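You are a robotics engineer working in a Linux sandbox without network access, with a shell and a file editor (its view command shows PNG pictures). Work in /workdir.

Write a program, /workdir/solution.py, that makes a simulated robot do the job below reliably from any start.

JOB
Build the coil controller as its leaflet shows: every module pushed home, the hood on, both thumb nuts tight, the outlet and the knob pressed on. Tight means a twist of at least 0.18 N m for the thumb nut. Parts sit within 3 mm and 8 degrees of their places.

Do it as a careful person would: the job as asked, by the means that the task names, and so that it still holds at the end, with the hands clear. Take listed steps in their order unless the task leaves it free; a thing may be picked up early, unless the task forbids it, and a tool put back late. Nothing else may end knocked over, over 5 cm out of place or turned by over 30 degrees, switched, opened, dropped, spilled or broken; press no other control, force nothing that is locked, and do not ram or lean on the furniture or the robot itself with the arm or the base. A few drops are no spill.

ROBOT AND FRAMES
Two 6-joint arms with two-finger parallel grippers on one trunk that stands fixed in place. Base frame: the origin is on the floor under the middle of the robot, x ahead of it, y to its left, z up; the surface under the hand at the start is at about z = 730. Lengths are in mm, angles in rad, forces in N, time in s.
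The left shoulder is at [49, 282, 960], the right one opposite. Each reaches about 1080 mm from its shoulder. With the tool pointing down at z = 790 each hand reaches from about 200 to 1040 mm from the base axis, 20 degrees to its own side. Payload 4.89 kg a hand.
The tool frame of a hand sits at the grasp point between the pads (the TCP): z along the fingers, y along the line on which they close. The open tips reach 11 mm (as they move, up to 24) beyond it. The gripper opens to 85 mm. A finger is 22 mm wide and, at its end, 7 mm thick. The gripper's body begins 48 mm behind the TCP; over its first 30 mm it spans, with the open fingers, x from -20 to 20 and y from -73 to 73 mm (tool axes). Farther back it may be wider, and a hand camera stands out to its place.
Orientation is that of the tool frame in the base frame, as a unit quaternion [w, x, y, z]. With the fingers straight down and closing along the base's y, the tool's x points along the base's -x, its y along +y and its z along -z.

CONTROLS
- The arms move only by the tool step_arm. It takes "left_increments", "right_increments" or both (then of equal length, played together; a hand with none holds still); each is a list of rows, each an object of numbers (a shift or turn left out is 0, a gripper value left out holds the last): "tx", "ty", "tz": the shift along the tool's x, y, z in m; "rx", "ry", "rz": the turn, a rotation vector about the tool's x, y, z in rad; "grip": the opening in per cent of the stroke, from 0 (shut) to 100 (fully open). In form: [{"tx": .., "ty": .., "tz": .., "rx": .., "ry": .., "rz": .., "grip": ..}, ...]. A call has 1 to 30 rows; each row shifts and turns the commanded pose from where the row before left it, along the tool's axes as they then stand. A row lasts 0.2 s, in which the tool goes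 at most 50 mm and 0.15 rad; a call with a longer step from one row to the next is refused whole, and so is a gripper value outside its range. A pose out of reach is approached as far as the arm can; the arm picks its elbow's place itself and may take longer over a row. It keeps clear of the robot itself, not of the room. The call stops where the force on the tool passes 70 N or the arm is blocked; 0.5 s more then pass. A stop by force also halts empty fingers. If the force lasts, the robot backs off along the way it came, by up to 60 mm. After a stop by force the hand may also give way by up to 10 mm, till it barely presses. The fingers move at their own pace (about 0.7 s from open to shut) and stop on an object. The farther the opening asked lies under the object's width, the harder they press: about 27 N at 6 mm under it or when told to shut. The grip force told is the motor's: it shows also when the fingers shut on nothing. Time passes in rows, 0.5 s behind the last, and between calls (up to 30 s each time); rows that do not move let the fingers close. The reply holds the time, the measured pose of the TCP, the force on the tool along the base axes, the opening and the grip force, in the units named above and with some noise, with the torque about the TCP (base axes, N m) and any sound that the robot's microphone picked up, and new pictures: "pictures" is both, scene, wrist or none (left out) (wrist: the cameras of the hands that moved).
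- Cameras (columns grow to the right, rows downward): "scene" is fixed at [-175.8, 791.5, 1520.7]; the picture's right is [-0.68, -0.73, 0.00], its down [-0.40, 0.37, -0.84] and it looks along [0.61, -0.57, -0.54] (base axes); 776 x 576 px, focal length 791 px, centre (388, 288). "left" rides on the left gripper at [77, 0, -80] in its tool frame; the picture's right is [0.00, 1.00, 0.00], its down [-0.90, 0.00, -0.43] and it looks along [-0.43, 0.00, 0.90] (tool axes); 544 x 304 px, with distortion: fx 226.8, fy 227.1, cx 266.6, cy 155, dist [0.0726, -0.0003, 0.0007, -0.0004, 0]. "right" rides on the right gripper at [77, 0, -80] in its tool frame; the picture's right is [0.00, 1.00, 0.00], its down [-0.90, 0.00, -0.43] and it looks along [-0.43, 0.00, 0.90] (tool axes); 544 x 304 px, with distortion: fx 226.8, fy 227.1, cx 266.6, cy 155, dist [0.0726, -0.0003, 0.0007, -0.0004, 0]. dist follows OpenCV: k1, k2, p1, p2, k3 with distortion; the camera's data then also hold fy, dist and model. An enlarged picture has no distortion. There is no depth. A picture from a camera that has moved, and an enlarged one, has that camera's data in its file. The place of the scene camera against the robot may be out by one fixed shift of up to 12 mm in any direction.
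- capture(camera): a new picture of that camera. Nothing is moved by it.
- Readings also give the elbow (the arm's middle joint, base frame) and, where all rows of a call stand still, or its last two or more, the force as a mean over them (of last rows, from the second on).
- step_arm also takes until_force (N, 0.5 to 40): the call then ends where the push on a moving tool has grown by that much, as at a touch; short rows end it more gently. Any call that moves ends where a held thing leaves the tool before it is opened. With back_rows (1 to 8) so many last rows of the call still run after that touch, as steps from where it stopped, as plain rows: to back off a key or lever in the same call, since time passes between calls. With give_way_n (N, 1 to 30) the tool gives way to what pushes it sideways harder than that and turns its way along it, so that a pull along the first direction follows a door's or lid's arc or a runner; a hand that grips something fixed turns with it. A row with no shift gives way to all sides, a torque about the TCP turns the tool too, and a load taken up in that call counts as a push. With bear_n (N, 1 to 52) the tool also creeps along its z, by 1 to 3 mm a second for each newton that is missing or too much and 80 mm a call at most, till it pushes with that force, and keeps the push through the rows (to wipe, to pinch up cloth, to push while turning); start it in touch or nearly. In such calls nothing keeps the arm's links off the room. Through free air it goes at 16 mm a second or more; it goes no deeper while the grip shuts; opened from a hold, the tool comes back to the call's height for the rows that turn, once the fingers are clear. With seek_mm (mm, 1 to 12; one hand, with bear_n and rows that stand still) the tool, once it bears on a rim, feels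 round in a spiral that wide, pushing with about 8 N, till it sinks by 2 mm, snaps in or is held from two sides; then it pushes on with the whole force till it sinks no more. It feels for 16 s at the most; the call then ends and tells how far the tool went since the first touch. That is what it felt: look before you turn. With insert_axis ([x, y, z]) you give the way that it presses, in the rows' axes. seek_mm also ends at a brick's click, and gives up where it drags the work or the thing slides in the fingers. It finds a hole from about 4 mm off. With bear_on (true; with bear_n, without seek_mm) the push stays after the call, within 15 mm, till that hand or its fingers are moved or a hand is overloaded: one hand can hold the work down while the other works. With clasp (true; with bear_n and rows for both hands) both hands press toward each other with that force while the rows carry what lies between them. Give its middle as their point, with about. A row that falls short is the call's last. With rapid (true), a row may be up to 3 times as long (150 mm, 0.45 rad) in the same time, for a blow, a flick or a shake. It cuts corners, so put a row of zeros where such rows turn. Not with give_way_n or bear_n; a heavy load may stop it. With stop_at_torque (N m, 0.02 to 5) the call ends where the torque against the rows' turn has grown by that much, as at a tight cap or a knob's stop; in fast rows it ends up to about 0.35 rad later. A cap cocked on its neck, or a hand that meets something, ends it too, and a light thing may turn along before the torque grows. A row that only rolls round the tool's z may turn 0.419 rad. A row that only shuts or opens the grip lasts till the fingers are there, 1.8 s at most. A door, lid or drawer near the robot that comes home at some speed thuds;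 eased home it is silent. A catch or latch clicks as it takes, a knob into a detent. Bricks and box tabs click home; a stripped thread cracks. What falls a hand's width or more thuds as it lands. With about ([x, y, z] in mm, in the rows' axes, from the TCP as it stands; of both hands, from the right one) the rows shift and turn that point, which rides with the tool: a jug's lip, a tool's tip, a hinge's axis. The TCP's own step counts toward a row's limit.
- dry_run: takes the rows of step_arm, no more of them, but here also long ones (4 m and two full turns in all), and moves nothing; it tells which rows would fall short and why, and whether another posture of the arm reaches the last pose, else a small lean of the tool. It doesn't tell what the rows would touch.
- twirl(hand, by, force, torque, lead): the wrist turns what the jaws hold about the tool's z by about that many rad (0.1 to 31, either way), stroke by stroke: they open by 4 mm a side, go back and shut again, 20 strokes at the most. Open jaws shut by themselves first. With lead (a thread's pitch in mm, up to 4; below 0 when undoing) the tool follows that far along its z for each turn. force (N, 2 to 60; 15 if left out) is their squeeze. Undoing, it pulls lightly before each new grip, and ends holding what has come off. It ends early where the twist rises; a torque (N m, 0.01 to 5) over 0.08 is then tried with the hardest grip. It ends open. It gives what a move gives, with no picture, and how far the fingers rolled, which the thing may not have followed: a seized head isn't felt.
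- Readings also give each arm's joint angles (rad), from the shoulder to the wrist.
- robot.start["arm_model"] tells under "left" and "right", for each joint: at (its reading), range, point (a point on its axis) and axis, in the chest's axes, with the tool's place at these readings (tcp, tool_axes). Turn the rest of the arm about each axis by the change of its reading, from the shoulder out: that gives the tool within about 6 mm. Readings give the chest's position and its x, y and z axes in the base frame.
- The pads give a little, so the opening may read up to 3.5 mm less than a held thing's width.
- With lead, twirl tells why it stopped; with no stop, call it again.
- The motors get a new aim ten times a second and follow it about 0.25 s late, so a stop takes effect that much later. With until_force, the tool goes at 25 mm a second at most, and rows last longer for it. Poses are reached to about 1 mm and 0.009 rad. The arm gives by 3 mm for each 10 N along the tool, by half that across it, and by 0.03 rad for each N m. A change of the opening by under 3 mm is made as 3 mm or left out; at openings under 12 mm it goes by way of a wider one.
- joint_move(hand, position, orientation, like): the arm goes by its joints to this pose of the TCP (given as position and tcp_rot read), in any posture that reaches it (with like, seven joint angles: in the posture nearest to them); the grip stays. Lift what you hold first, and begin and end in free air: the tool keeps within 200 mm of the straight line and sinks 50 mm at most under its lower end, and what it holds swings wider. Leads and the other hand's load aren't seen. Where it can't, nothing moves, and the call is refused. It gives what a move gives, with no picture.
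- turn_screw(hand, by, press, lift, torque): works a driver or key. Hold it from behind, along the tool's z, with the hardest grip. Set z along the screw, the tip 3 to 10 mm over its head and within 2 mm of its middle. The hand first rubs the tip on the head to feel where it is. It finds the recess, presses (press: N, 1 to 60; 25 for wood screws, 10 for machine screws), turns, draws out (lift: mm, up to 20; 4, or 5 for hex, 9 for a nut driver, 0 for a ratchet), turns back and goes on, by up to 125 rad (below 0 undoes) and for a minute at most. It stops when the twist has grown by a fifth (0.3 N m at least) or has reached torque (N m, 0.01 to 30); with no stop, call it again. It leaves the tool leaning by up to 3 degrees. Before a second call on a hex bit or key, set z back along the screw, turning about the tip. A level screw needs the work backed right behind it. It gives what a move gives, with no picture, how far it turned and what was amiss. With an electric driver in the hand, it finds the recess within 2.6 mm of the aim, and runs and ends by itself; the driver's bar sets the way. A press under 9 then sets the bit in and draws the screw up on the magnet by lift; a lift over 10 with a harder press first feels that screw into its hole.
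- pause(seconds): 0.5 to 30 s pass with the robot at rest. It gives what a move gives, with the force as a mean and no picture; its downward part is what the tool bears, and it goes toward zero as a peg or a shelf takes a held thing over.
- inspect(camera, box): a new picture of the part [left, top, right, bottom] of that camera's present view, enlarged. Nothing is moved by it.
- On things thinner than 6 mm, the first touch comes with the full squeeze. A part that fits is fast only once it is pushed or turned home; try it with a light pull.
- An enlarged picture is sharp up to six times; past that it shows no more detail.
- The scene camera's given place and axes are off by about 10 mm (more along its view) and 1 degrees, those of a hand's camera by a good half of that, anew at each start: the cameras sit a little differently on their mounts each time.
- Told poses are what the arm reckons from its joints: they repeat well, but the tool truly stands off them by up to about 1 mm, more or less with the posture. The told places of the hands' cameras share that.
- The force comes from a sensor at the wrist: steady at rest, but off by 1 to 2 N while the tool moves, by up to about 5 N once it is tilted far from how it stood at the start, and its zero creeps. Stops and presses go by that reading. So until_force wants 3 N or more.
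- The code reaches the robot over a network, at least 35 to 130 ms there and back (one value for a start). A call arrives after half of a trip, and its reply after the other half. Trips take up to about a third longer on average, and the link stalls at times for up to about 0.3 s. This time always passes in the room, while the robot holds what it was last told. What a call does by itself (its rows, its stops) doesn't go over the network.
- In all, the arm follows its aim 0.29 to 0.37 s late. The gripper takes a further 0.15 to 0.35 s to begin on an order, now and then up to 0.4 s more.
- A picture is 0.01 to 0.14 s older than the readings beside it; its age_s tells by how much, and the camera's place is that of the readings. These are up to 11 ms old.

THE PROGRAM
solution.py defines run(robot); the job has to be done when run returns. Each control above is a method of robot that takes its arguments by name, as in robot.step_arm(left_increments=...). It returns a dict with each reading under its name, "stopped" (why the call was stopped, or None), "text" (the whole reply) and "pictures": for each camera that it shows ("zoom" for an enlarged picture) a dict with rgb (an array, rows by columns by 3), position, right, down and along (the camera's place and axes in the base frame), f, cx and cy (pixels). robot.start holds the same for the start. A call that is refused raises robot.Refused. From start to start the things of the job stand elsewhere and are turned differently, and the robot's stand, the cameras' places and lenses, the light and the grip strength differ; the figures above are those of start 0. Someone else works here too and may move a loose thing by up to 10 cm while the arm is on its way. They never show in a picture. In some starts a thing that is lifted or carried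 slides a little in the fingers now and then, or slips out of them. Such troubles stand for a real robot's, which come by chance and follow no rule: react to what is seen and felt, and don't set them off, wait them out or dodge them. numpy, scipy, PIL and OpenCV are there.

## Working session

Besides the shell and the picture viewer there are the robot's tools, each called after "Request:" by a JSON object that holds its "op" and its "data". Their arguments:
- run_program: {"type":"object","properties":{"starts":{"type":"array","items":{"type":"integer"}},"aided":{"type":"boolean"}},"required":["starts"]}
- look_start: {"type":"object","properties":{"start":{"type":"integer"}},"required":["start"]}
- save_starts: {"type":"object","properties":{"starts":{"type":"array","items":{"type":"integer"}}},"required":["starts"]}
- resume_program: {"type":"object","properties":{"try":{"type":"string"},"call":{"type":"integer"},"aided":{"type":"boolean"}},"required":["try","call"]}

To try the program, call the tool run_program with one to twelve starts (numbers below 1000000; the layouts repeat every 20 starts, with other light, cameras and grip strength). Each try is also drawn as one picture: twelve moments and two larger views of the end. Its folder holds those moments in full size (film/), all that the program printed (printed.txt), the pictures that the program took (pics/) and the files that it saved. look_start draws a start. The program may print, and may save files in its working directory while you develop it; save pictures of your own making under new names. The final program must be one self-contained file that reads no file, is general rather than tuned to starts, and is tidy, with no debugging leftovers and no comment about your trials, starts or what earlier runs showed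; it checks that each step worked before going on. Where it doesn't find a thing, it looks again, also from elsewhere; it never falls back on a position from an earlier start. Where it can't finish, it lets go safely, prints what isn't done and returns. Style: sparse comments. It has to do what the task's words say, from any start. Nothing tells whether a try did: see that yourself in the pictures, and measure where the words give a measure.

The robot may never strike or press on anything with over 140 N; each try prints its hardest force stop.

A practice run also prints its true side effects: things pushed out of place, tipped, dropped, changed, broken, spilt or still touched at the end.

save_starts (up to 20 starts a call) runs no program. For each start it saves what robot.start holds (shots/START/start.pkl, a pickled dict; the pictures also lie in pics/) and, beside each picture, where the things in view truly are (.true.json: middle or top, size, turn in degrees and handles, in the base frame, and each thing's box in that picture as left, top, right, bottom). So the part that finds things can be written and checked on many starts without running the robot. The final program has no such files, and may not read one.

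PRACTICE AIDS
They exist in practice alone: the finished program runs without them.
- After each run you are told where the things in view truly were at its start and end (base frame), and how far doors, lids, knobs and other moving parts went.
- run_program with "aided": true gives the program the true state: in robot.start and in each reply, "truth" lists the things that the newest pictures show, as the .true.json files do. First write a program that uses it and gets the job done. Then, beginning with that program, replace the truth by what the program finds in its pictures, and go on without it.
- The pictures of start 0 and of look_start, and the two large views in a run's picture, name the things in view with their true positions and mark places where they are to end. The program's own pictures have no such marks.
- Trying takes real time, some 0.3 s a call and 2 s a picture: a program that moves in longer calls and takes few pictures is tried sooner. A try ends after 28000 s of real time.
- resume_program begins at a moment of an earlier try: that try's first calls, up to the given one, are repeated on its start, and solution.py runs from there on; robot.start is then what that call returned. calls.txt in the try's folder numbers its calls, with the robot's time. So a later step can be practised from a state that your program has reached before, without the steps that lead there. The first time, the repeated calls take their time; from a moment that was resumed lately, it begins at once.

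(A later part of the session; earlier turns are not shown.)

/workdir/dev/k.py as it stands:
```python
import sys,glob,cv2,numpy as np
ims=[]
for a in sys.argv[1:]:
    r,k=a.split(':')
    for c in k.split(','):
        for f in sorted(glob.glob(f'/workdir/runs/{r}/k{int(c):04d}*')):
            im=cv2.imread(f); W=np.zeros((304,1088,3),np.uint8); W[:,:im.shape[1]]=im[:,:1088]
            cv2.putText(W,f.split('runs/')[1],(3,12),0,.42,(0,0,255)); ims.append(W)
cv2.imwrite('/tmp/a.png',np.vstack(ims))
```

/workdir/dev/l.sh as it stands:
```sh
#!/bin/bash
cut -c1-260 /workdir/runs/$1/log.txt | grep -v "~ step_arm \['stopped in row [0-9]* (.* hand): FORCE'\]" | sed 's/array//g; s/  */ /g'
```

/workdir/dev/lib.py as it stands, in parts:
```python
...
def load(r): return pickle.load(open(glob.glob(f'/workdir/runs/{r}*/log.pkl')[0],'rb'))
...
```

Request:
{"op": "run_program", "data": {"starts": [26,27,28,30,31,32,33,35,36,39,58,41]}}

```text
start 26: the program ran to its end; ended at 1818 s after 733 calls; force stops 0; side effects: none; picture: runs/015_start26/film.png
truly, at the start (base frame, mm): controller hood middle [765.0, -328.0, 777.0], turned -159.0 degrees; power module middle [608.0, 325.0, 757.0], turned -90.0 degrees; heat sink middle [668.0, 267.0, 757.0], turned -90.0 degrees; relay middle [564.0, 169.0, 742.0], turned -105.0 degrees; capacitor middle [668.0, 335.0, 756.0], turned -90.0 degrees; control card middle [728.0, 325.0, 758.0], turned -90.0 degrees; probe module middle [608.0, 225.0, 754.0], turned -90.0 degrees; plug-in fuse middle [568.0, 347.0, 737.0], turned 98.0 degrees; thumb nut middle [592.0, -185.0, 743.0], turned 90.0 degrees; thumb nut middle [600.0, -118.0, 739.0], turned 14.0 degrees; coil outlet middle [591.0, -279.0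, 745.0], turned -90.0 degrees; heat knob middle [591.0, -327.0, 744.0], turned -90.0 degrees; module block middle [668.0, 275.0, 738.0], turned -90.0 degrees; hood mat middle [676.0, -257.0, 734.0], turned -90.0 degrees; controller chassis middle [658.0, 30.0, 770.0], turned -90.0 degrees; controller leaflet middle [920.0, 78.0, 863.0], turned -89.0 degrees
truly, at the end (base frame, mm): controller hood middle [658.0, 31.0, 779.0], turned -90.0 degrees; power module middle [691.0, 72.0, 763.0], turned -90.0 degrees; heat sink middle [691.0, 23.0, 764.0], turned 90.0 degrees; relay middle [691.0, -16.0, 763.0], turned -90.0 degrees; capacitor middle [628.0, 85.0, 763.0], turned -90.0 degrees; control card middle [628.0, 42.0, 764.0], turned 91.0 degrees; probe module middle [628.0, 1.0, 760.0], turned -89.0 degrees; plug-in fuse middle [628.0, -25.0, 758.0], turned 160.0 degrees; thumb nut middle [613.0, -94.0, 739.0], turned -113.0 degrees; thumb nut middle [664.0, 108.0, 808.0], turned 173.0 degrees; coil outlet middle [591.0, -279.0, 745.0], turned -90.0 degrees; heat knob middle [591.0, -327.0, 744.0], turned -90.0 degrees; module block middle [668.0, 275.0, 738.0], turned -90.0 degrees; teal t-shirt middle [701.0, -532.0, 774.0], its own corners (two of the hem, then the upper outer ends) [[693.0, -438.0, 733.0], [720.0, -542.0, 732.0], [572.0, -451.0, 742.0], [760.0, -463.0, 731.0]], the middle of its top edge [669.0, -642.0, 734.0], 12% lying open; hood mat middle [676.0, -257.0, 734.0], turned -90.0 degrees
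Trying again: the control card slipped out of the left hand.
Trying again: the thumb nut slipped out of the right hand.
Trying again: the right hand missed the thumb nut.
Trying again: the right hand missed the thumb nut.
Trying again: the right hand missed the thumb nut.
Trying again: the right hand missed the thumb nut.
Trying again: the right hand missed the thumb nut.
Trying again: the right hand missed the thumb nut.
Trying again: the right hand missed the thumb nut.
Trying again: the right hand missed the thumb nut.
Trying again: the right hand missed the thumb nut.
Trying again: the right hand missed the thumb nut.
Trying again: the right hand missed the thumb nut.
Stopped: the thumb nut could not be fitted.
Not done: thumb nut, outlet, knob.

start 27: the program ran to its end; ended at 1606 s after 638 calls; force stops 0; side effects: none; picture: runs/015_start27/film.png
truly, at the start (base frame, mm): controller hood middle [675.0, -208.0, 779.0], turned -95.0 degrees; power module middle [558.0, 325.0, 757.0], turned -90.0 degrees; heat sink middle [618.0, 267.0, 757.0], turned -90.0 degrees; relay middle [731.0, 316.0, 742.0], turned -2.0 degrees; capacitor middle [700.0, 160.0, 740.0], turned 151.0 degrees; control card middle [678.0, 325.0, 758.0], turned -90.0 degrees; probe module middle [471.0, 230.0, 737.0], turned 9.0 degrees; plug-in fuse middle [721.0, 212.0, 737.0], turned -54.0 degrees; thumb nut middle [533.0, -153.0, 743.0], turned 90.0 degrees; thumb nut middle [533.0, -199.0, 743.0], turned 90.0 degrees; coil outlet middle [561.0, -111.0, 741.0], turned 6.0 degrees; heat knob middle [533.0, -295.0, 744.0], turned -90.0 degrees; module block middle [618.0, 275.0, 738.0], turned -90.0 degrees; hood mat middle [618.0, -225.0, 734.0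], turned -90.0 degrees; controller chassis middle [608.0, 30.0, 770.0], turned -90.0 degrees; controller leaflet middle [870.0, 131.0, 863.0], turned -91.0 degrees
truly, at the end (base frame, mm): controller hood middle [607.0, 31.0, 779.0], turned -90.0 degrees; power module middle [641.0, 72.0, 763.0], turned -90.0 degrees; heat sink middle [641.0, 23.0, 764.0], turned 90.0 degrees; relay middle [641.0, -16.0, 762.0], turned -90.0 degrees; capacitor middle [578.0, 85.0, 763.0], turned 90.0 degrees; control card middle [578.0, 42.0, 764.0], turned 90.0 degrees; probe module middle [578.0, 2.0, 761.0], turned -90.0 degrees; plug-in fuse middle [578.0, -26.0, 758.0], turned -169.0 degrees; thumb nut middle [614.0, 107.0, 808.0], turned -121.0 degrees; thumb nut middle [614.0, -47.0, 808.0], turned -117.0 degrees; coil outlet middle [569.0, 81.0, 801.0], turned -172.0 degrees; heat knob middle [568.0, -15.0, 809.0], turned 90.0 degrees; module block middle [611.0, 275.0, 738.0], turned -92.0 degrees; teal t-shirt middle [651.0, -532.0, 774.0], its own corners (two of the hem, then the upper outer ends) [[643.0, -438.0, 733.0], [670.0, -542.0, 732.0], [522.0, -451.0, 742.0], [710.0, -463.0, 731.0]], the middle of its top edge [619.0, -642.0, 734.0], 12% lying open; hood mat middle [618.0, -225.0, 734.0], turned -90.0 degrees
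Trying again: the control card is no longer where it was.
The coil controller is built.

start 28: the program ran to its end; ended at 1482 s after 591 calls; force stops 0; side effects: none; picture: runs/015_start28/film.png
truly, at the start (base frame, mm): controller hood middle [736.0, -235.0, 776.0], turned 25.0 degrees; power module middle [608.0, 425.0, 757.0], turned -90.0 degrees; heat sink middle [764.0, 260.0, 743.0], turned 87.0 degrees; relay middle [728.0, 355.0, 756.0], turned -90.0 degrees; capacitor middle [782.0, 412.0, 740.0], turned 63.0 degrees; control card middle [728.0, 425.0, 758.0], turned -90.0 degrees; probe module middle [608.0, 325.0, 754.0], turned -90.0 degrees; plug-in fuse middle [562.0, 296.0, 737.0], turned -73.0 degrees; thumb nut middle [547.0, -36.0, 739.0], turned 152.0 degrees; thumb nut middle [590.0, -106.0, 743.0], turned 90.0 degrees; coil outlet middle [590.0, -154.0, 745.0], turned -90.0 degrees; heat knob middle [589.0, -202.0, 744.0], turned -90.0 degrees; module block middle [668.0, 375.0, 738.0], turned -90.0 degrees; hood mat middle [675.0, -132.0, 734.0], turned -90.0 degrees; controller chassis middle [658.0, 130.0, 770.0], turned -90.0 degrees; controller leaflet middle [917.0, 218.0, 863.0], turned -90.0 degrees
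truly, at the end (base frame, mm): controller hood middle [658.0, 131.0, 779.0], turned -90.0 degrees; power module middle [690.0, 172.0, 763.0], turned -90.0 degrees; heat sink middle [690.0, 122.0, 764.0], turned 90.0 degrees; relay middle [690.0, 83.0, 762.0], turned -90.0 degrees; capacitor middle [627.0, 185.0, 763.0], turned -90.0 degrees; control card middle [627.0, 143.0, 764.0], turned 90.0 degrees; probe module middle [627.0, 101.0, 760.0], turned -90.0 degrees; plug-in fuse middle [627.0, 74.0, 758.0], turned 152.0 degrees; thumb nut middle [663.0, 207.0, 808.0], turned -44.0 degrees; thumb nut middle [663.0, 53.0, 808.0], turned -97.0 degrees; coil outlet middle [620.0, 181.0, 801.0], turned 89.0 degrees; heat knob middle [618.0, 85.0, 809.0], turned 90.0 degrees; module block middle [668.0, 375.0, 738.0], turned -90.0 degrees; teal t-shirt middle [701.0, -432.0, 774.0], its own corners (two of the hem, then the upper outer ends) [[693.0, -338.0, 733.0], [720.0, -442.0, 732.0], [572.0, -351.0, 742.0], [760.0, -363.0, 731.0]], the middle of its top edge [669.0, -542.0, 734.0], 12% lying open
The coil controller is built.

start 30: the program ran to its end; ended at 1400 s after 570 calls; force stops 0; side effects: none; picture: runs/015_start30/film.png
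truly, at the start (base frame, mm): controller hood middle [669.0, -125.0, 779.0], turned -90.0 degrees; power module middle [558.0, 425.0, 757.0], turned -90.0 degrees; heat sink middle [585.0, 246.0, 743.0], turned 175.0 degrees; relay middle [678.0, 355.0, 756.0], turned -90.0 degrees; capacitor middle [760.0, 425.0, 740.0], turned 7.0 degrees; control card middle [678.0, 425.0, 758.0], turned -90.0 degrees; probe module middle [721.0, 256.0, 737.0], turned 53.0 degrees; plug-in fuse middle [515.0, 326.0, 737.0], turned -132.0 degrees; thumb nut middle [544.0, -53.0, 743.0], turned 90.0 degrees; thumb nut middle [544.0, -99.0, 743.0], turned 90.0 degrees; coil outlet middle [544.0, -147.0, 745.0], turned -90.0 degrees; heat knob middle [544.0, -195.0, 744.0], turned -90.0 degrees; module block middle [618.0, 375.0, 738.0], turned -90.0 degrees; hood mat middle [629.0, -125.0, 734.0], turned -90.0 degrees; teal t-shirt middle [651.0, -432.0, 774.0], its own corners (two of the hem, then the upper outer ends) [[643.0, -338.0, 733.0], [670.0, -442.0, 732.0], [522.0, -351.0, 742.0], [710.0, -363.0, 731.0]], the middle of its top edge [619.0, -542.0, 734.0], 12% lying open; controller chassis middle [608.0, 130.0, 770.0], turned -90.0 degrees
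truly, at the end (base frame, mm): controller hood middle [609.0, 131.0, 779.0], turned -90.0 degrees; power module middle [641.0, 172.0, 763.0], turned -90.0 degrees; heat sink middle [641.0, 122.0, 764.0], turned -90.0 degrees; relay middle [641.0, 83.0, 762.0], turned -90.0 degrees; capacitor middle [578.0, 184.0, 763.0], turned -90.0 degrees; control card middle [578.0, 143.0, 764.0], turned 90.0 degrees; probe module middle [578.0, 101.0, 760.0], turned -91.0 degrees; plug-in fuse middle [578.0, 74.0, 758.0], turned 136.0 degrees; thumb nut middle [614.0, 207.0, 808.0], turned -90.0 degrees; thumb nut middle [614.0, 53.0, 808.0], turned -118.0 degrees; coil outlet middle [570.0, 180.0, 801.0], turned 90.0 degrees; heat knob middle [569.0, 84.0, 809.0], turned 91.0 degrees; teal t-shirt middle [651.0, -432.0, 774.0], its own corners (two of the hem, then the upper outer ends) [[643.0, -338.0, 733.0], [670.0, -442.0, 732.0], [522.0, -351.0, 742.0], [710.0, -363.0, 731.0]], the middle of its top edge [619.0, -542.0, 734.0], 12% lying open; module block middle [622.0, 375.0, 738.0], turned -89.0 degrees; controller chassis middle [608.0, 130.0, 770.0], turned -90.0 degrees
The coil controller is built.

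start 31: the program ran to its end; ended at 1445 s after 561 calls; force stops 0; side effects: none; picture: runs/015_start31/film.png
truly, at the start (base frame, mm): controller hood middle [663.0, -248.0, 779.0], turned -89.0 degrees; power module middle [558.0, 325.0, 757.0], turned -90.0 degrees; heat sink middle [618.0, 267.0, 757.0], turned -90.0 degrees; relay middle [759.0, 295.0, 742.0], turned -20.0 degrees; capacitor middle [726.0, 182.0, 740.0], turned -5.0 degrees; control card middle [678.0, 325.0, 758.0], turned -90.0 degrees; probe module middle [558.0, 225.0, 754.0], turned -90.0 degrees; plug-in fuse middle [514.0, 221.0, 737.0], turned -159.0 degrees; thumb nut middle [536.0, -180.0, 743.0], turned 91.0 degrees; thumb nut middle [537.0, -226.0, 743.0], turned 91.0 degrees; coil outlet middle [539.0, -274.0, 745.0], turned -89.0 degrees; heat knob middle [540.0, -322.0, 744.0], turned -89.0 degrees; module block middle [618.0, 275.0, 738.0], turned -90.0 degrees; hood mat middle [623.0, -249.0, 734.0], turned -89.0 degrees; controller chassis middle [608.0, 30.0, 770.0], turned -90.0 degrees; controller leaflet middle [870.0, 15.0, 863.0], turned -90.0 degrees
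truly, at the end (base frame, mm): controller hood middle [609.0, 29.0, 779.0], turned -90.0 degrees; power module middle [642.0, 71.0, 763.0], turned -90.0 degrees; heat sink middle [642.0, 21.0, 764.0], turned 90.0 degrees; relay middle [642.0, -17.0, 762.0], turned -90.0 degrees; capacitor middle [579.0, 84.0, 763.0], turned 90.0 degrees; control card middle [579.0, 42.0, 764.0], turned 90.0 degrees; probe module middle [579.0, 0.0, 760.0], turned -90.0 degrees; thumb nut middle [615.0, -48.0, 808.0], turned -119.0 degrees; thumb nut middle [616.0, 106.0, 808.0], turned -118.0 degrees; coil outlet middle [572.0, 79.0, 801.0], turned 92.0 degrees; heat knob middle [569.0, -17.0, 809.0], turned 92.0 degrees; module block middle [618.0, 275.0, 738.0], turned -90.0 degrees; teal t-shirt middle [651.0, -532.0, 774.0], its own corners (two of the hem, then the upper outer ends) [[643.0, -438.0, 733.0], [670.0, -542.0, 732.0], [522.0, -451.0, 742.0], [710.0, -463.0, 731.0]], the middle of its top edge [619.0, -642.0, 734.0], 12% lying open; hood mat middle [623.0, -249.0, 734.0], turned -89.0 degrees
The coil controller is built.

start 32: the program ran to its end; ended at 1510 s after 613 calls; force stops 0; side effects: none; picture: runs/015_start32/film.png
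truly, at the start (base frame, mm): controller hood middle [738.0, -279.0, 779.0], turned 174.0 degrees; power module middle [558.0, 325.0, 757.0], turned -90.0 degrees; heat sink middle [527.0, 159.0, 743.0], turned 170.0 degrees; relay middle [678.0, 255.0, 756.0], turned -90.0 degrees; capacitor middle [772.0, 355.0, 740.0], turned -160.0 degrees; control card middle [678.0, 325.0, 758.0], turned -90.0 degrees; probe module middle [516.0, 263.0, 737.0], turned -176.0 degrees; plug-in fuse middle [603.0, 386.0, 737.0], turned 81.0 degrees; thumb nut middle [535.0, -166.0, 743.0], turned 91.0 degrees; thumb nut middle [666.0, -122.0, 739.0], turned 140.0 degrees; coil outlet middle [537.0, -260.0, 745.0], turned -89.0 degrees; heat knob middle [537.0, -308.0, 744.0], turned -89.0 degrees; hood mat middle [621.0, -236.0, 734.0], turned -89.0 degrees; module block middle [618.0, 275.0, 738.0], turned -90.0 degrees; controller leaflet middle [880.0, 82.0, 863.0], turned -92.0 degrees; controller chassis middle [608.0, 30.0, 770.0], turned -90.0 degrees
truly, at the end (base frame, mm): controller hood middle [609.0, 29.0, 779.0], turned -90.0 degrees; power module middle [641.0, 71.0, 763.0], turned -90.0 degrees; heat sink middle [641.0, 22.0, 764.0], turned 90.0 degrees; relay middle [641.0, -18.0, 763.0], turned -90.0 degrees; capacitor middle [578.0, 84.0, 763.0], turned 90.0 degrees; control card middle [578.0, 41.0, 764.0], turned 91.0 degrees; plug-in fuse middle [578.0, -27.0, 758.0], turned 99.0 degrees; thumb nut middle [614.0, -47.0, 808.0], turned -121.0 degrees; thumb nut middle [614.0, 107.0, 808.0], turned -73.0 degrees; coil outlet middle [570.0, 79.0, 801.0], turned 91.0 degrees; heat knob middle [569.0, -17.0, 809.0], turned 92.0 degrees; module block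 middle [618.0, 275.0, 738.0], turned -90.0 degrees; teal t-shirt middle [651.0, -532.0, 774.0], its own corners (two of the hem, then the upper outer ends) [[643.0, -438.0, 733.0], [670.0, -542.0, 732.0], [522.0, -451.0, 742.0], [710.0, -463.0, 731.0]], the middle of its top edge [619.0, -642.0, 734.0], 12% lying open; hood mat middle [621.0, -236.0, 734.0], turned -89.0 degrees
Trying again: the fuse is no longer where it was.
The coil controller is built.

start 33: the program ran to its end; ended at 1423 s after 579 calls; force stops 0; side effects: none; picture: runs/015_start33/film.png
truly, at the start (base frame, mm): controller hood middle [709.0, -241.0, 779.0], turned -2.0 degrees; power module middle [608.0, 375.0, 757.0], turned -90.0 degrees; heat sink middle [668.0, 317.0, 757.0], turned -90.0 degrees; relay middle [761.0, 210.0, 742.0], turned -94.0 degrees; capacitor middle [668.0, 385.0, 756.0], turned -90.0 degrees; control card middle [728.0, 375.0, 758.0], turned -90.0 degrees; probe module middle [526.0, 257.0, 737.0], turned 8.0 degrees; plug-in fuse middle [668.0, 435.0, 737.0], turned 59.0 degrees; thumb nut middle [592.0, -117.0, 743.0], turned 89.0 degrees; thumb nut middle [591.0, -163.0, 743.0], turned 89.0 degrees; coil outlet middle [591.0, -211.0, 745.0], turned -91.0 degrees; heat knob middle [590.0, -259.0, 744.0], turned -91.0 degrees; module block middle [668.0, 325.0, 738.0], turned -90.0 degrees; hood mat middle [676.0, -190.0, 734.0], turned -91.0 degrees; controller chassis middle [658.0, 80.0, 770.0], turned -90.0 degrees; teal t-shirt middle [701.0, -482.0, 774.0], its own corners (two of the hem, then the upper outer ends) [[693.0, -388.0, 733.0], [720.0, -492.0, 732.0], [572.0, -401.0, 742.0], [760.0, -413.0, 731.0]],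 the middle of its top edge [669.0, -592.0, 734.0], 12% lying open
truly, at the end (base frame, mm): controller hood middle [658.0, 81.0, 779.0], turned -90.0 degrees; power module middle [690.0, 122.0, 763.0], turned -90.0 degrees; heat sink middle [690.0, 73.0, 764.0], turned 89.0 degrees; relay middle [690.0, 34.0, 762.0], turned -90.0 degrees; capacitor middle [627.0, 135.0, 763.0], turned -90.0 degrees; control card middle [627.0, 93.0, 764.0], turned 90.0 degrees; probe module middle [627.0, 52.0, 760.0], turned -92.0 degrees; plug-in fuse middle [627.0, 25.0, 758.0], turned 146.0 degrees; thumb nut middle [664.0, 158.0, 808.0], turned -119.0 degrees; thumb nut middle [663.0, 4.0, 808.0], turned -117.0 degrees; coil outlet middle [620.0, 131.0, 801.0], turned 90.0 degrees; heat knob middle [617.0, 35.0, 809.0], turned 90.0 degrees; module block middle [668.0, 325.0, 738.0], turned -90.0 degrees; teal t-shirt middle [701.0, -482.0, 774.0], its own corners (two of the hem, then the upper outer ends) [[693.0, -388.0, 733.0], [720.0, -492.0, 732.0], [572.0, -401.0, 742.0], [760.0, -413.0, 731.0]], the middle of its top edge [669.0, -592.0, 734.0], 12% lying open; hood mat middle [675.0, -190.0, 734.0], turned -91.0 degrees
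Trying again: the capacitor cannot be fitted as it is held.
The coil controller is built.

start 35: the program ran to its end; ended at 1464 s after 589 calls; force stops 0; side effects: none; picture: runs/015_start35/film.png
truly, at the start (base frame, mm): controller hood middle [730.0, -362.0, 776.0], turned 20.0 degrees; power module middle [608.0, 275.0, 757.0], turned -90.0 degrees; heat sink middle [668.0, 217.0, 757.0], turned -90.0 degrees; relay middle [728.0, 205.0, 756.0], turned -90.0 degrees; capacitor middle [668.0, 285.0, 756.0], turned -90.0 degrees; control card middle [728.0, 275.0, 758.0], turned -90.0 degrees; probe module middle [447.0, 173.0, 737.0], turned 158.0 degrees; plug-in fuse middle [731.0, 116.0, 737.0], turned -145.0 degrees; thumb nut middle [597.0, -188.0, 743.0], turned 85.0 degrees; thumb nut middle [592.0, -234.0, 743.0], turned 85.0 degrees; coil outlet middle [588.0, -282.0, 745.0], turned -95.0 degrees; heat knob middle [583.0, -330.0, 744.0], turned -95.0 degrees; teal t-shirt middle [701.0, -582.0, 774.0], its own corners (two of the hem, then the upper outer ends) [[693.0, -488.0, 733.0], [720.0, -592.0, 732.0], [572.0, -501.0, 742.0], [760.0, -513.0, 731.0]], the middle of its top edge [669.0, -692.0, 734.0], 12% lying open; hood mat middle [675.0, -268.0, 734.0], turned -95.0 degrees; module block middle [668.0, 225.0, 738.0], turned -90.0 degrees; controller chassis middle [658.0, -20.0, 770.0], turned -90.0 degrees
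truly, at the end (base frame, mm): controller hood middle [658.0, -19.0, 779.0], turned -89.0 degrees; power module middle [690.0, 23.0, 763.0], turned -90.0 degrees; heat sink middle [690.0, -27.0, 764.0], turned 90.0 degrees; relay middle [691.0, -66.0, 763.0], turned -90.0 degrees; capacitor middle [627.0, 34.0, 762.0], turned -90.0 degrees; control card middle [627.0, -8.0, 764.0], turned 90.0 degrees; probe module middle [627.0, -48.0, 761.0], turned -91.0 degrees; plug-in fuse middle [628.0, -76.0, 758.0], turned -174.0 degrees; thumb nut middle [663.0, 58.0, 808.0], turned -93.0 degrees; thumb nut middle [664.0, -96.0, 808.0], turned -127.0 degrees; coil outlet middle [619.0, 31.0, 801.0], turned 84.0 degrees; heat knob middle [618.0, -65.0, 809.0], turned 143.0 degrees; hood mat middle [675.0, -268.0, 734.0], turned -95.0 degrees; module block middle [667.0, 231.0, 738.0], turned -89.0 degrees; teal t-shirt middle [701.0, -582.0, 774.0], its own corners (two of the hem, then the upper outer ends) [[693.0, -488.0, 733.0], [720.0, -592.0, 732.0], [572.0, -501.0, 742.0], [760.0, -513.0, 731.0]], the middle of its top edge [669.0, -692.0, 734.0], 12% lying open
Trying again: the control card is no longer where it was.
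Trying again: the capacitor is no longer where it was.
Trying again: the knob slipped out of the right hand.
The coil controller is built.

start 36: the program ran to its end; ended at 1559 s after 596 calls; force stops 0; side effects: none; picture: runs/015_start36/film.png
truly, at the start (base frame, mm): controller hood middle [713.0, -257.0, 779.0], turned 100.0 degrees; power module middle [751.0, 231.0, 757.0], turned 14.0 degrees; heat sink middle [785.0, 99.0, 743.0], turned 20.0 degrees; relay middle [728.0, 305.0, 756.0], turned -90.0 degrees; capacitor middle [514.0, 331.0, 740.0], turned 63.0 degrees; control card middle [728.0, 375.0, 758.0], turned -90.0 degrees; probe module middle [552.0, 214.0, 737.0], turned 88.0 degrees; plug-in fuse middle [668.0, 257.0, 752.0], turned -90.0 degrees; thumb nut middle [601.0, -95.0, 743.0], turned 87.0 degrees; thumb nut middle [599.0, -141.0, 743.0], turned 87.0 degrees; coil outlet middle [597.0, -189.0, 745.0], turned -93.0 degrees; heat knob middle [595.0, -237.0, 744.0], turned -93.0 degrees; hood mat middle [683.0, -171.0, 734.0], turned -93.0 degrees; module block middle [668.0, 325.0, 738.0], turned -90.0 degrees; teal t-shirt middle [701.0, -482.0, 774.0], its own corners (two of the hem, then the upper outer ends) [[693.0, -388.0, 733.0], [720.0, -492.0, 732.0], [572.0, -401.0, 742.0], [760.0, -413.0, 731.0]], the middle of its top edge [669.0, -592.0, 734.0], 12% lying open; controller chassis middle [658.0, 80.0, 770.0], turned -90.0 degrees
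truly, at the end (base frame, mm): controller hood middle [658.0, 80.0, 779.0], turned -90.0 degrees; power module middle [692.0, 122.0, 763.0], turned -90.0 degrees; heat sink middle [692.0, 72.0, 764.0], turned 90.0 degrees; relay middle [691.0, 33.0, 762.0], turned -90.0 degrees; control card middle [629.0, 92.0, 764.0], turned 90.0 degrees; plug-in fuse middle [628.0, 24.0, 759.0], turned -90.0 degrees; thumb nut middle [664.0, 3.0, 808.0], turned -99.0 degrees; heat knob middle [619.0, 34.0, 809.0], turned 88.0 degrees; module block middle [668.0, 325.0, 738.0], turned -90.0 degrees; teal t-shirt middle [701.0, -482.0, 774.0], its own corners (two of the hem, then the upper outer ends) [[693.0, -388.0, 733.0], [720.0, -492.0, 732.0], [572.0, -401.0, 742.0], [760.0, -413.0, 731.0]], the middle of its top edge [669.0, -592.0, 734.0], 12% lying open
Trying again: the heat sink slipped out of the left hand.
Trying again: the capacitor leaves no room for the other hand.
Trying again: the right hand missed the capacitor.
The coil controller is built.

start 39: the program ran to its end; ended at 1579 s after 648 calls; force stops 0; side effects: none; picture: runs/015_start39/film.png
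truly, at the start (base frame, mm): controller hood middle [671.0, -273.0, 779.0], turned 96.0 degrees; power module middle [558.0, 325.0, 757.0], turned -90.0 degrees; heat sink middle [613.0, 391.0, 743.0], turned 100.0 degrees; relay middle [725.0, 261.0, 745.0], turned 119.0 degrees; capacitor middle [618.0, 335.0, 756.0], turned -90.0 degrees; control card middle [678.0, 325.0, 758.0], turned -90.0 degrees; probe module middle [438.0, 248.0, 737.0], turned -172.0 degrees; plug-in fuse middle [618.0, 207.0, 752.0], turned -90.0 degrees; thumb nut middle [538.0, -161.0, 743.0], turned 91.0 degrees; thumb nut middle [498.0, -122.0, 739.0], turned -91.0 degrees; coil outlet middle [539.0, -255.0, 745.0], turned -89.0 degrees; heat knob middle [539.0, -303.0, 744.0], turned -89.0 degrees; hood mat middle [624.0, -233.0, 734.0], turned -89.0 degrees; module block middle [618.0, 275.0, 738.0], turned -90.0 degrees; controller chassis middle [608.0, 30.0, 770.0], turned -90.0 degrees; controller leaflet middle [872.0, 55.0, 863.0], turned -94.0 degrees
truly, at the end (base frame, mm): controller hood middle [609.0, -4.0, 779.0], turned -82.0 degrees; power module middle [636.0, 41.0, 763.0], turned -82.0 degrees; heat sink middle [642.0, -8.0, 764.0], turned 98.0 degrees; relay middle [648.0, -47.0, 763.0], turned -82.0 degrees; capacitor middle [572.0, 45.0, 762.0], turned -82.0 degrees; control card middle [577.0, 3.0, 764.0], turned 98.0 degrees; plug-in fuse middle [586.0, -64.0, 760.0], turned -82.0 degrees; thumb nut middle [604.0, 72.0, 808.0], turned -111.0 degrees; thumb nut middle [625.0, -80.0, 808.0], turned -2.0 degrees; coil outlet middle [565.0, 40.0, 801.0], turned 110.0 degrees; heat knob middle [576.0, -55.0, 809.0], turned 99.0 degrees; module block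 middle [618.0, 275.0, 738.0], turned -90.0 degrees; teal t-shirt middle [651.0, -532.0, 774.0], its own corners (two of the hem, then the upper outer ends) [[643.0, -438.0, 733.0], [670.0, -542.0, 732.0], [522.0, -451.0, 742.0], [710.0, -463.0, 731.0]], the middle of its top edge [619.0, -642.0, 734.0], 12% lying open; hood mat middle [624.0, -233.0, 734.0], turned -89.0 degrees
Trying again: the probe module slipped out of the right hand.
Trying again: the hands cannot meet.
Trying again: the probe module slipped out of the right hand.
Trying again: the capacitor slipped out of the left hand.
The coil controller is built.

start 58: the program ran to its end; ended at 1331 s after 533 calls; force stops 0; side effects: none; picture: runs/015_start58/film.png
truly, at the start (base frame, mm): controller hood middle [686.0, -303.0, 778.0], turned 176.0 degrees; power module middle [558.0, 325.0, 757.0], turned -90.0 degrees; heat sink middle [618.0, 267.0, 757.0], turned -90.0 degrees; relay middle [678.0, 255.0, 756.0], turned -90.0 degrees; capacitor middle [618.0, 335.0, 756.0], turned -90.0 degrees; control card middle [678.0, 325.0, 758.0], turned -90.0 degrees; probe module middle [487.0, 234.0, 737.0], turned 143.0 degrees; plug-in fuse middle [618.0, 207.0, 752.0], turned -90.0 degrees; thumb nut middle [537.0, -163.0, 743.0], turned 87.0 degrees; thumb nut middle [534.0, -209.0, 743.0], turned 87.0 degrees; coil outlet middle [532.0, -256.0, 745.0], turned -93.0 degrees; heat knob middle [529.0, -304.0, 744.0], turned -93.0 degrees; module block middle [618.0, 275.0, 738.0], turned -90.0 degrees; hood mat middle [618.0, -239.0, 734.0], turned -93.0 degrees; teal t-shirt middle [651.0, -532.0, 774.0], its own corners (two of the hem, then the upper outer ends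) [[643.0, -438.0, 733.0], [670.0, -542.0, 732.0], [522.0, -451.0, 742.0], [710.0, -463.0, 731.0]], the middle of its top edge [619.0, -642.0, 734.0], 12% lying open; controller leaflet middle [871.0, 66.0, 863.0], turned -90.0 degrees
truly, at the end (base frame, mm): controller hood middle [608.0, 30.0, 779.0], turned -90.0 degrees; power module middle [641.0, 72.0, 763.0], turned -90.0 degrees; heat sink middle [641.0, 22.0, 764.0], turned 90.0 degrees; relay middle [641.0, -18.0, 763.0], turned -90.0 degrees; capacitor middle [578.0, 84.0, 763.0], turned -90.0 degrees; control card middle [578.0, 42.0, 764.0], turned 90.0 degrees; plug-in fuse middle [578.0, -26.0, 759.0], turned -98.0 degrees; thumb nut middle [614.0, 107.0, 808.0], turned -135.0 degrees; thumb nut middle [614.0, -47.0, 808.0], turned -125.0 degrees; coil outlet middle [570.0, 80.0, 801.0], turned 87.0 degrees; heat knob middle [568.0, -16.0, 809.0], turned 119.0 degrees; module block middle [618.0, 275.0, 738.0], turned -90.0 degrees; teal t-shirt middle [651.0, -532.0, 774.0], its own corners (two of the hem, then the upper outer ends) [[643.0, -438.0, 733.0], [670.0, -542.0, 732.0], [522.0, -451.0, 742.0], [710.0, -463.0, 731.0]], the middle of its top edge [619.0, -642.0, 734.0], 12% lying open; hood mat middle [618.0, -239.0, 734.0], turned -93.0 degrees
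Trying again: the power module slipped out of the left hand.
Trying again: the knob slipped out of the right hand.
The coil controller is built.

start 41: the program ran to its end; ended at 1675 s after 711 calls; force stops 0; side effects: none; picture: runs/015_start41/film.png
truly, at the start (base frame, mm): controller hood middle [723.0, -311.0, 777.0], turned -153.0 degrees; power module middle [558.0, 325.0, 757.0], turned -90.0 degrees; heat sink middle [755.0, 323.0, 743.0], turned 117.0 degrees; relay middle [475.0, 145.0, 742.0], turned -87.0 degrees; capacitor middle [618.0, 335.0, 756.0], turned -90.0 degrees; control card middle [718.0, 176.0, 742.0], turned -20.0 degrees; probe module middle [558.0, 225.0, 754.0], turned -90.0 degrees; plug-in fuse middle [632.0, 164.0, 737.0], turned -39.0 degrees; thumb nut middle [536.0, -187.0, 743.0], turned 97.0 degrees; thumb nut middle [541.0, -233.0, 743.0], turned 97.0 degrees; coil outlet middle [547.0, -281.0, 745.0], turned -83.0 degrees; heat knob middle [553.0, -328.0, 744.0], turned -83.0 degrees; hood mat middle [629.0, -248.0, 734.0], turned -83.0 degrees; module block middle [618.0, 275.0, 738.0], turned -90.0 degrees; controller chassis middle [608.0, 30.0, 770.0], turned -90.0 degrees; teal t-shirt middle [651.0, -532.0, 774.0], its own corners (two of the hem, then the upper outer ends) [[643.0, -438.0, 733.0], [670.0, -542.0, 732.0], [522.0, -451.0, 742.0], [710.0, -463.0, 731.0]], the middle of its top edge [619.0, -642.0, 734.0], 12% lying open
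truly, at the end (base frame, mm): controller hood middle [608.0, 30.0, 779.0], turned -91.0 degrees; power module middle [642.0, 73.0, 763.0], turned -91.0 degrees; heat sink middle [641.0, 22.0, 764.0], turned 89.0 degrees; relay middle [641.0, -16.0, 762.0], turned -91.0 degrees; capacitor middle [579.0, 85.0, 763.0], turned -91.0 degrees; control card middle [578.0, 43.0, 764.0], turned 88.0 degrees; probe module middle [578.0, 2.0, 761.0], turned -90.0 degrees; plug-in fuse middle [577.0, -25.0, 758.0], turned 42.0 degrees; thumb nut middle [613.0, -46.0, 808.0], turned -101.0 degrees; thumb nut middle [615.0, 108.0, 808.0], turned -114.0 degrees; coil outlet middle [571.0, 81.0, 801.0], turned 96.0 degrees; heat knob middle [568.0, -15.0, 809.0], turned 164.0 degrees; module block middle [619.0, 282.0, 738.0], turned -89.0 degrees; teal t-shirt middle [651.0, -532.0, 774.0], its own corners (two of the hem, then the upper outer ends) [[643.0, -438.0, 733.0], [670.0, -542.0, 732.0], [522.0, -451.0, 742.0], [710.0, -463.0, 731.0]], the middle of its top edge [619.0, -642.0, 734.0], 12% lying open; hood mat middle [629.0, -248.0, 734.0], turned -83.0 degrees
Trying again: the power module slipped out of the left hand.
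Trying again: the power module is no longer where it was.
Trying again: the fuse slipped out of the right hand.
Trying again: the probe module is no longer where it was.
Trying again: the control card is no longer where it was.
Trying again: the capacitor is no longer where it was.
Trying again: the hood slipped out of the right hand.
Trying again: the knob slipped out of the right hand.
The coil controller is built.
```

```bash
cd /workdir && dev/l.sh 015_start26 | awk '/FITTED thumb/{n++} n>=1' | grep -v anchor | cut -c1-200 | head -32; ls runs/015_start26 | grep -i nut | sed -n 6,16p
```

```text
[510 t1210] FITTED thumb nut
[512 t1212] grasp thumb nut right fit 3.09 [ 0. 0. 31.61 1.2 2.9 -0. ] 35.0
[516 t1223] pick thumb nut 1.17 0.82 0.82
[518 t1227] took 26.0 [ 0.35 0.19 0.07 -0. -0. 0. ]
[521 t1233] ~ step_arm ['heard: thud', 'stopped in row 11 (right hand): the held thing left the tool; the commanded pose is now the measured one']
[521 t1233] TROUBLE the thumb nut slipped out of the right hand
[525 t1237] not there thumb nut [ 615.81 -141.09 730. ] 0.41
[527 t1240] sightings thumb nut [([606., -94., 739.])]
[532 t1248] examine thumb nut [608.41 -93.76 747.87 -3.12 -0. 0.02] [0.82 0.75] 0.96 0.84
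[532 t1248] grasp thumb nut right pass 4.16 [ 0. -0.01 -14.61 -0. 0. 1.57] 35.0
[536 t1274] pick thumb nut 0.14 0.75 0.97
[540 t1283] TROUBLE the right hand missed the thumb nut
[546 t1294] tray 0.79 0.76 [ 676.54 -258.17 729.99 -0. 0. 1.56]
[551 t1302] examine thumb nut [609.29 -94.36 747.27 -3.13 -0. 0.01] [0.82 0.71] 0.95 0.84
[551 t1302] grasp thumb nut right pass 4.15 [ 0. -0.01 -14.61 -0. 0. 1.57] 35.0
[555 t1328] pick thumb nut 0.4 0.77 0.96
[559 t1336] TROUBLE the right hand missed the thumb nut
[565 t1347] tray 0.94 0.77 [ 676.67 -258.25 729.99 -0. 0. 1.56]
[570 t1355] examine thumb nut [611.18 -94.38 747.7 -3.13 0.01 0. ] [0.84 0.74] 0.96 0.85
[570 t1355] grasp thumb nut right pass 4.14 [ 0. -0.01 -14.61 -0. 0. 1.57] 35.0
[574 t1382] pick thumb nut 0.45 0.74 0.96
[578 t1390] TROUBLE the right hand missed the thumb nut
[584 t1402] tray 0.8 0.76 [ 676.64 -258.25 729.99 -0. 0. 1.56]
[589 t1409] examine thumb nut [611.42 -94.25 747.42 -3.14 -0. -0.01] [0.82 0.76] 0.96 0.85
[589 t1409] grasp thumb nut right pass 4.14 [ 0. -0.01 -14.61 -0. 0. 1.57] 35.0
[593 t1436] pick thumb nut 0.67 0.73 0.96
[597 t1444] TROUBLE the right hand missed the thumb nut
[603 t1456] tray 0.82 0.75 [ 676.43 -258.15 729.99 -0. 0. 1.56]
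[608 t1463] examine thumb nut [611.96 -94.19 747.49 -3.14 0. 0. ] [0.8 0.75] 0.96 0.85
[608 t1463] grasp thumb nut right pass 4.14 [ 0. -0.01 -14.61 -0. 0. 1.57] 35.0
[612 t1490] pick thumb nut 0.62 0.74 0.96
[616 t1498] TROUBLE the right hand missed the thumb nut
k0510_home_thumb_nut.jpg
k0516_pick_thumb_nut.jpg
k0532_examine_thumb_nut.jpg
k0536_pick_thumb_nut.jpg
k0551_examine_thumb_nut.jpg
k0555_pick_thumb_nut.jpg
k0570_examine_thumb_nut.jpg
k0574_pick_thumb_nut.jpg
k0589_examine_thumb_nut.jpg
k0593_pick_thumb_nut.jpg
k0608_examine_thumb_nut.jpg
```

```bash
cd /workdir && dev/l.sh 015_start39 | sed -n '/FITTED power/,/FITTED probe/p' | cut -c1-190
```

```text
[268 t561] FITTED power module
[270 t564] grasp fuse left fit 0.5 [ 0. 0. 34.2 0. 3.14 -0. ] 24.0
[274 t571] pick fuse 0.26 0.79 1.0
[276 t576] took 14.7 [-0.47 0.59 0.09 0. 0. 0.01]
[283 t587] anchor [-0.05 0.27 0. -0. -0. -0. ] [([-0.19, -0.08, 0.1 ]), ([0.28, 0.18, 0.31])] [0.87 0.81] 0.8
[283 t587] sight fuse [ 1.31 -0.18 0.58 -0.01 -0.03 -0. ] [0.69 0.57]
[287 t590] anchor [ 0.1 -0.23 0. -0. -0. 0. ] [([-0.07, -0.1 , 0.18]), ([0.14, 0.19, 0.09])] [0.88 0.86] 0.85
[287 t590] sight fuse [-0.8 0.37 0.1 0.01 0.03 0. ] [0.64 0.65]
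[292 t598] contact [-0.15 -0.1 -6.73 -0. -0. 0. ]
[293 t601] ~ step_arm ['heard: snap']
[293 t601] bear 14 -0.28 [-0.4 -0.1 7.2]
[298 t606] anchor [ 0.09 0.04 0. -0. -0. -0. ] [([-0.03, -0.15, 0.11]), ([0.15, 0.24, 0.16])] [0.87 0.8 ] 0.83
[298 t606] home fuse [ 0.01 -0.14 -0.09 0. 0.01 0. ] [0.7 0.71]
[298 t606] FITTED fuse
[300 t608] grasp probe module left pass 5.32 [ 0. 19.93 1. 1.21 1.21 -1.21] 29.0
[304 t622] pick probe module 0.63 0.85 1.0
[306 t627] took 19.8 [-0.53 0. 0.27 -0. -0. -0. ]
[313 t642] sight probe module [ 0.9 -0.68 -0.85 -0.03 -0.02 0.01] [0.63 0.84]
[316 t649] taken over 15.4 10 [ 0.01 -0. 0.1 0. 0. 0. ] [0.6, 1.3, 2.1]
[321 t663] ~ step_arm ['heard: thud', 'stopped in row 30 (right hand): the held thing left the tool; the commanded pose is now the measured one']
[321 t663] TROUBLE the probe module slipped out of the right hand
[327 t674] examine probe module [577.91 0.67 751.7 -2.23 -2.21 0.01] [0.77 0.69] 0.96 0.56
[327 t674] grasp probe module right pass 30.0 [ -0.01 0. -13.2 0. 0. -0. ] 24.0
[330 t693] pick probe module 0.81 0.63 1.0
[332 t698] took 14.1 [ 0.16 -0.48 -0.76 0. 0. -0. ]
[333 t699] TROUBLE the hands cannot meet
[335 t702] ~ step_arm ['heard: thud', 'stopped in row 4 (right hand): the held thing left the tool; the commanded pose is now the measured one']
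[335 t702] TROUBLE the probe module slipped out of the right hand
[339 t705] not there probe module [578.48 0.76 751.62] 0.54
[341 t708] sightings probe module [([402., -3., 736.])]
[346 t716] examine probe module [388.49 -0.58 736.66 1.28 1.11 1.12] [0.91 0.87] 1.0 1.0
[346 t716] grasp probe module right pass 5.29 [ 0. 19.93 1. 1.21 1.21 -1.21] 29.0
[350 t724] pick probe module 0.29 0.82 1.0
[352 t729] took 19.8 [-0.65 0.68 -0.14 -0. -0.01 0. ]
[359 t743] sight probe module [ 1.06 0. 39.32 3.13 0.04 -0. ] [0.63 0.89]
[362 t750] taken over 15.4 10 [ 0.15 0.04 -0.1 -0. -0. 0.01] [0.1, 0.7, 1.3]
[372 t774] anchor [-1.57 -1.44 0. 0. -0. 0.01] [([-0.02, -0.01, -0.03]), ([-0.16, 0.02, -0.12])] [0.24 0.15] 0.18
[377 t786] chassis again [609.59 -5.61 730.02 -0. -0. -1.44] 0.71
[383 t801] anchor [-0.64 -0.23 0. -0. -0. 0.01] [([-0.05, 0.07, 0.04]), ([0.05, 0.07, 0.08])] [0.78 0.73] 0.8
[383 t801] sight probe module [-1.33 -0.59 0.51 -0.01 0.04 0.02] [0.72 0.65]
[387 t804] anchor [ 0.05 -0.03 0. -0. 0. -0. ] [([-0.1 , 0.01, 0.23]), ([-0.01, -0. , 0.14])] [0.8 0.75] 0.8
[387 t804] sight probe module [-0.15 -0.41 -0.06 -0.01 0. 0. ] [0.71 0.74]
[392 t811] contact [-0.5 0.18 -6.88 0.01 0. -0. ]
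[393 t814] bear 14 3.4 [-1.1 -1.4 13.5]
[394 t817] ~ step_arm ['heard: snap']
[394 t817] bear 26 -0.41 [-3.3 2.2 25.3]
[399 t822] anchor [-0.16 0.07 0. -0. 0. -0. ] [([-0.07, -0.06, 0.02]), ([0.12, 0.13, 0.29])] [0.71 0.71] 0.78
[399 t822] home probe module [ 0.23 0.11 -0.42 0.01 -0.02 0.02] [0.82 0.75]
[399 t822] FITTED probe module
```

```bash
cd /workdir && python3 dev/k.py 015_start39:327,330 015_start26:532,536; cat /tmp/g.py | head -40; python3 - <<'E'
import pickle
C=pickle.load(open('/workdir/runs/015_start39/log.pkl','rb'))[1]
for k in range(330,336): print(k+1,C[k][0],C[k][2]['right_position'],C[k][2]['right_force'],C[k][2]['right_finger_gap'])
C=pickle.load(open('/workdir/runs/015_start26/log.pkl','rb'))[1]
for k in range(536,540): print(k+1,C[k][0],C[k][2]['right_position'],C[k][2]['right_force'],C[k][2]['right_finger_gap'])
E
```

```text
import sys; sys.path.insert(0,'/workdir/dev')
from lib import *
import lib
R=pickle.load(open('/tmp/m.pkl','rb')); BIG=pickle.load(open('/tmp/big.pkl','rb'))
lib.note=lambda *a:(print(a[1],a[4],twist(a[5])) if a[3]=='move' else 0)
for s in map(int,sys.argv[1:]):
    st=pickle.load(open(SETS[s],'rb'))[0]; cell=Cell(types.SimpleNamespace(start=st))
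    C=pickle.load(open('/tmp/cal.pkl','rb'))[s]['left'][1].copy(); C[2,3]=730
    cell.chassis=C; cell.leaflet,B,M=BIG[s]; cell.trays={BLOCK:B,MAT:M}
    for r in R:
        if r[0]==s:
            p=[p for p in cell.parts if p.kind is KINDS[r[1]] and p.T is None][0]; p.T=r[9]
    out=[]; t0=time.time()
    for p in cell.parts:
        try:
            h,g,then=choose_grasp(cell,p); tool=p.T@g.tool
            room=cell.clearance(g.solid,tool,cell.cloud(p),0); low=apply(tool,g.solid.corners)[:,2].min()-730
            x=''
            if then!='fit': x=f' z{apply(g.tool,(0,0,tip(g.width)))[2]:.0f}'
            if then=='pass':
                c,q=partner(list(top_grasps(cell,p,h.other)),g.solid,g.tool); x=f' take{q.depth} c{c:.1f} z{apply(g.tool,(0,0,tip(g.width)))[2]:.0f}'
            if then=='move' or room<2 or g.opening-g.width<9 or angle(tool[:3,2],-Z)>.15: out.append(f"{p.kind.name[:5]}:{h.name[0]} {then} w{g.width:.0f}+{g.opening-g.width:.0f} d{g.depth:.0f} room{min(room,99):.1f} low{low:.1f} lean{angle(tool[:3,2],-Z):.2f}{x}")
        except Failed as e: out.append(str(e))
        p.T=None; cell.assembly=cell.assembly.joined(p.kind.shape,p.seat,False)
    print(s,round(time.time()-t0,1),' | '.join(out))
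331 step_arm [580.1, 0.3, 765.3] [-0.5, -0.7, 2.6] 24.3
332 step_arm [579.1, 0.6, 765.7] [-2.9, -0.9, 4.3] 14.1
333 step_arm [579.5, 0.1, 785.2] [0.3, 0.3, -11.0] 14.4
334 step_arm [579.5, -0.0, 785.3] [-0.7, -0.9, -10.4] 14.4
335 step_arm [579.4, 0.5, 880.8] [0.8, -0.4, 0.2] 0.0
336 step_arm [579.2, 0.6, 880.8] [-0.2, 0.0, 0.1] 0.0
537 step_arm [609.0, -94.9, 762.4] [-0.5, -0.5, -0.2] 34.8
538 step_arm [609.0, -94.9, 764.5] [-0.4, -0.6, 4.3] 14.7
539 step_arm [609.0, -94.9, 764.5] [0.2, -0.2, -0.3] 34.8
540 step_arm [609.1, -94.7, 807.4] [0.1, 0.3, -0.6] 34.8
```

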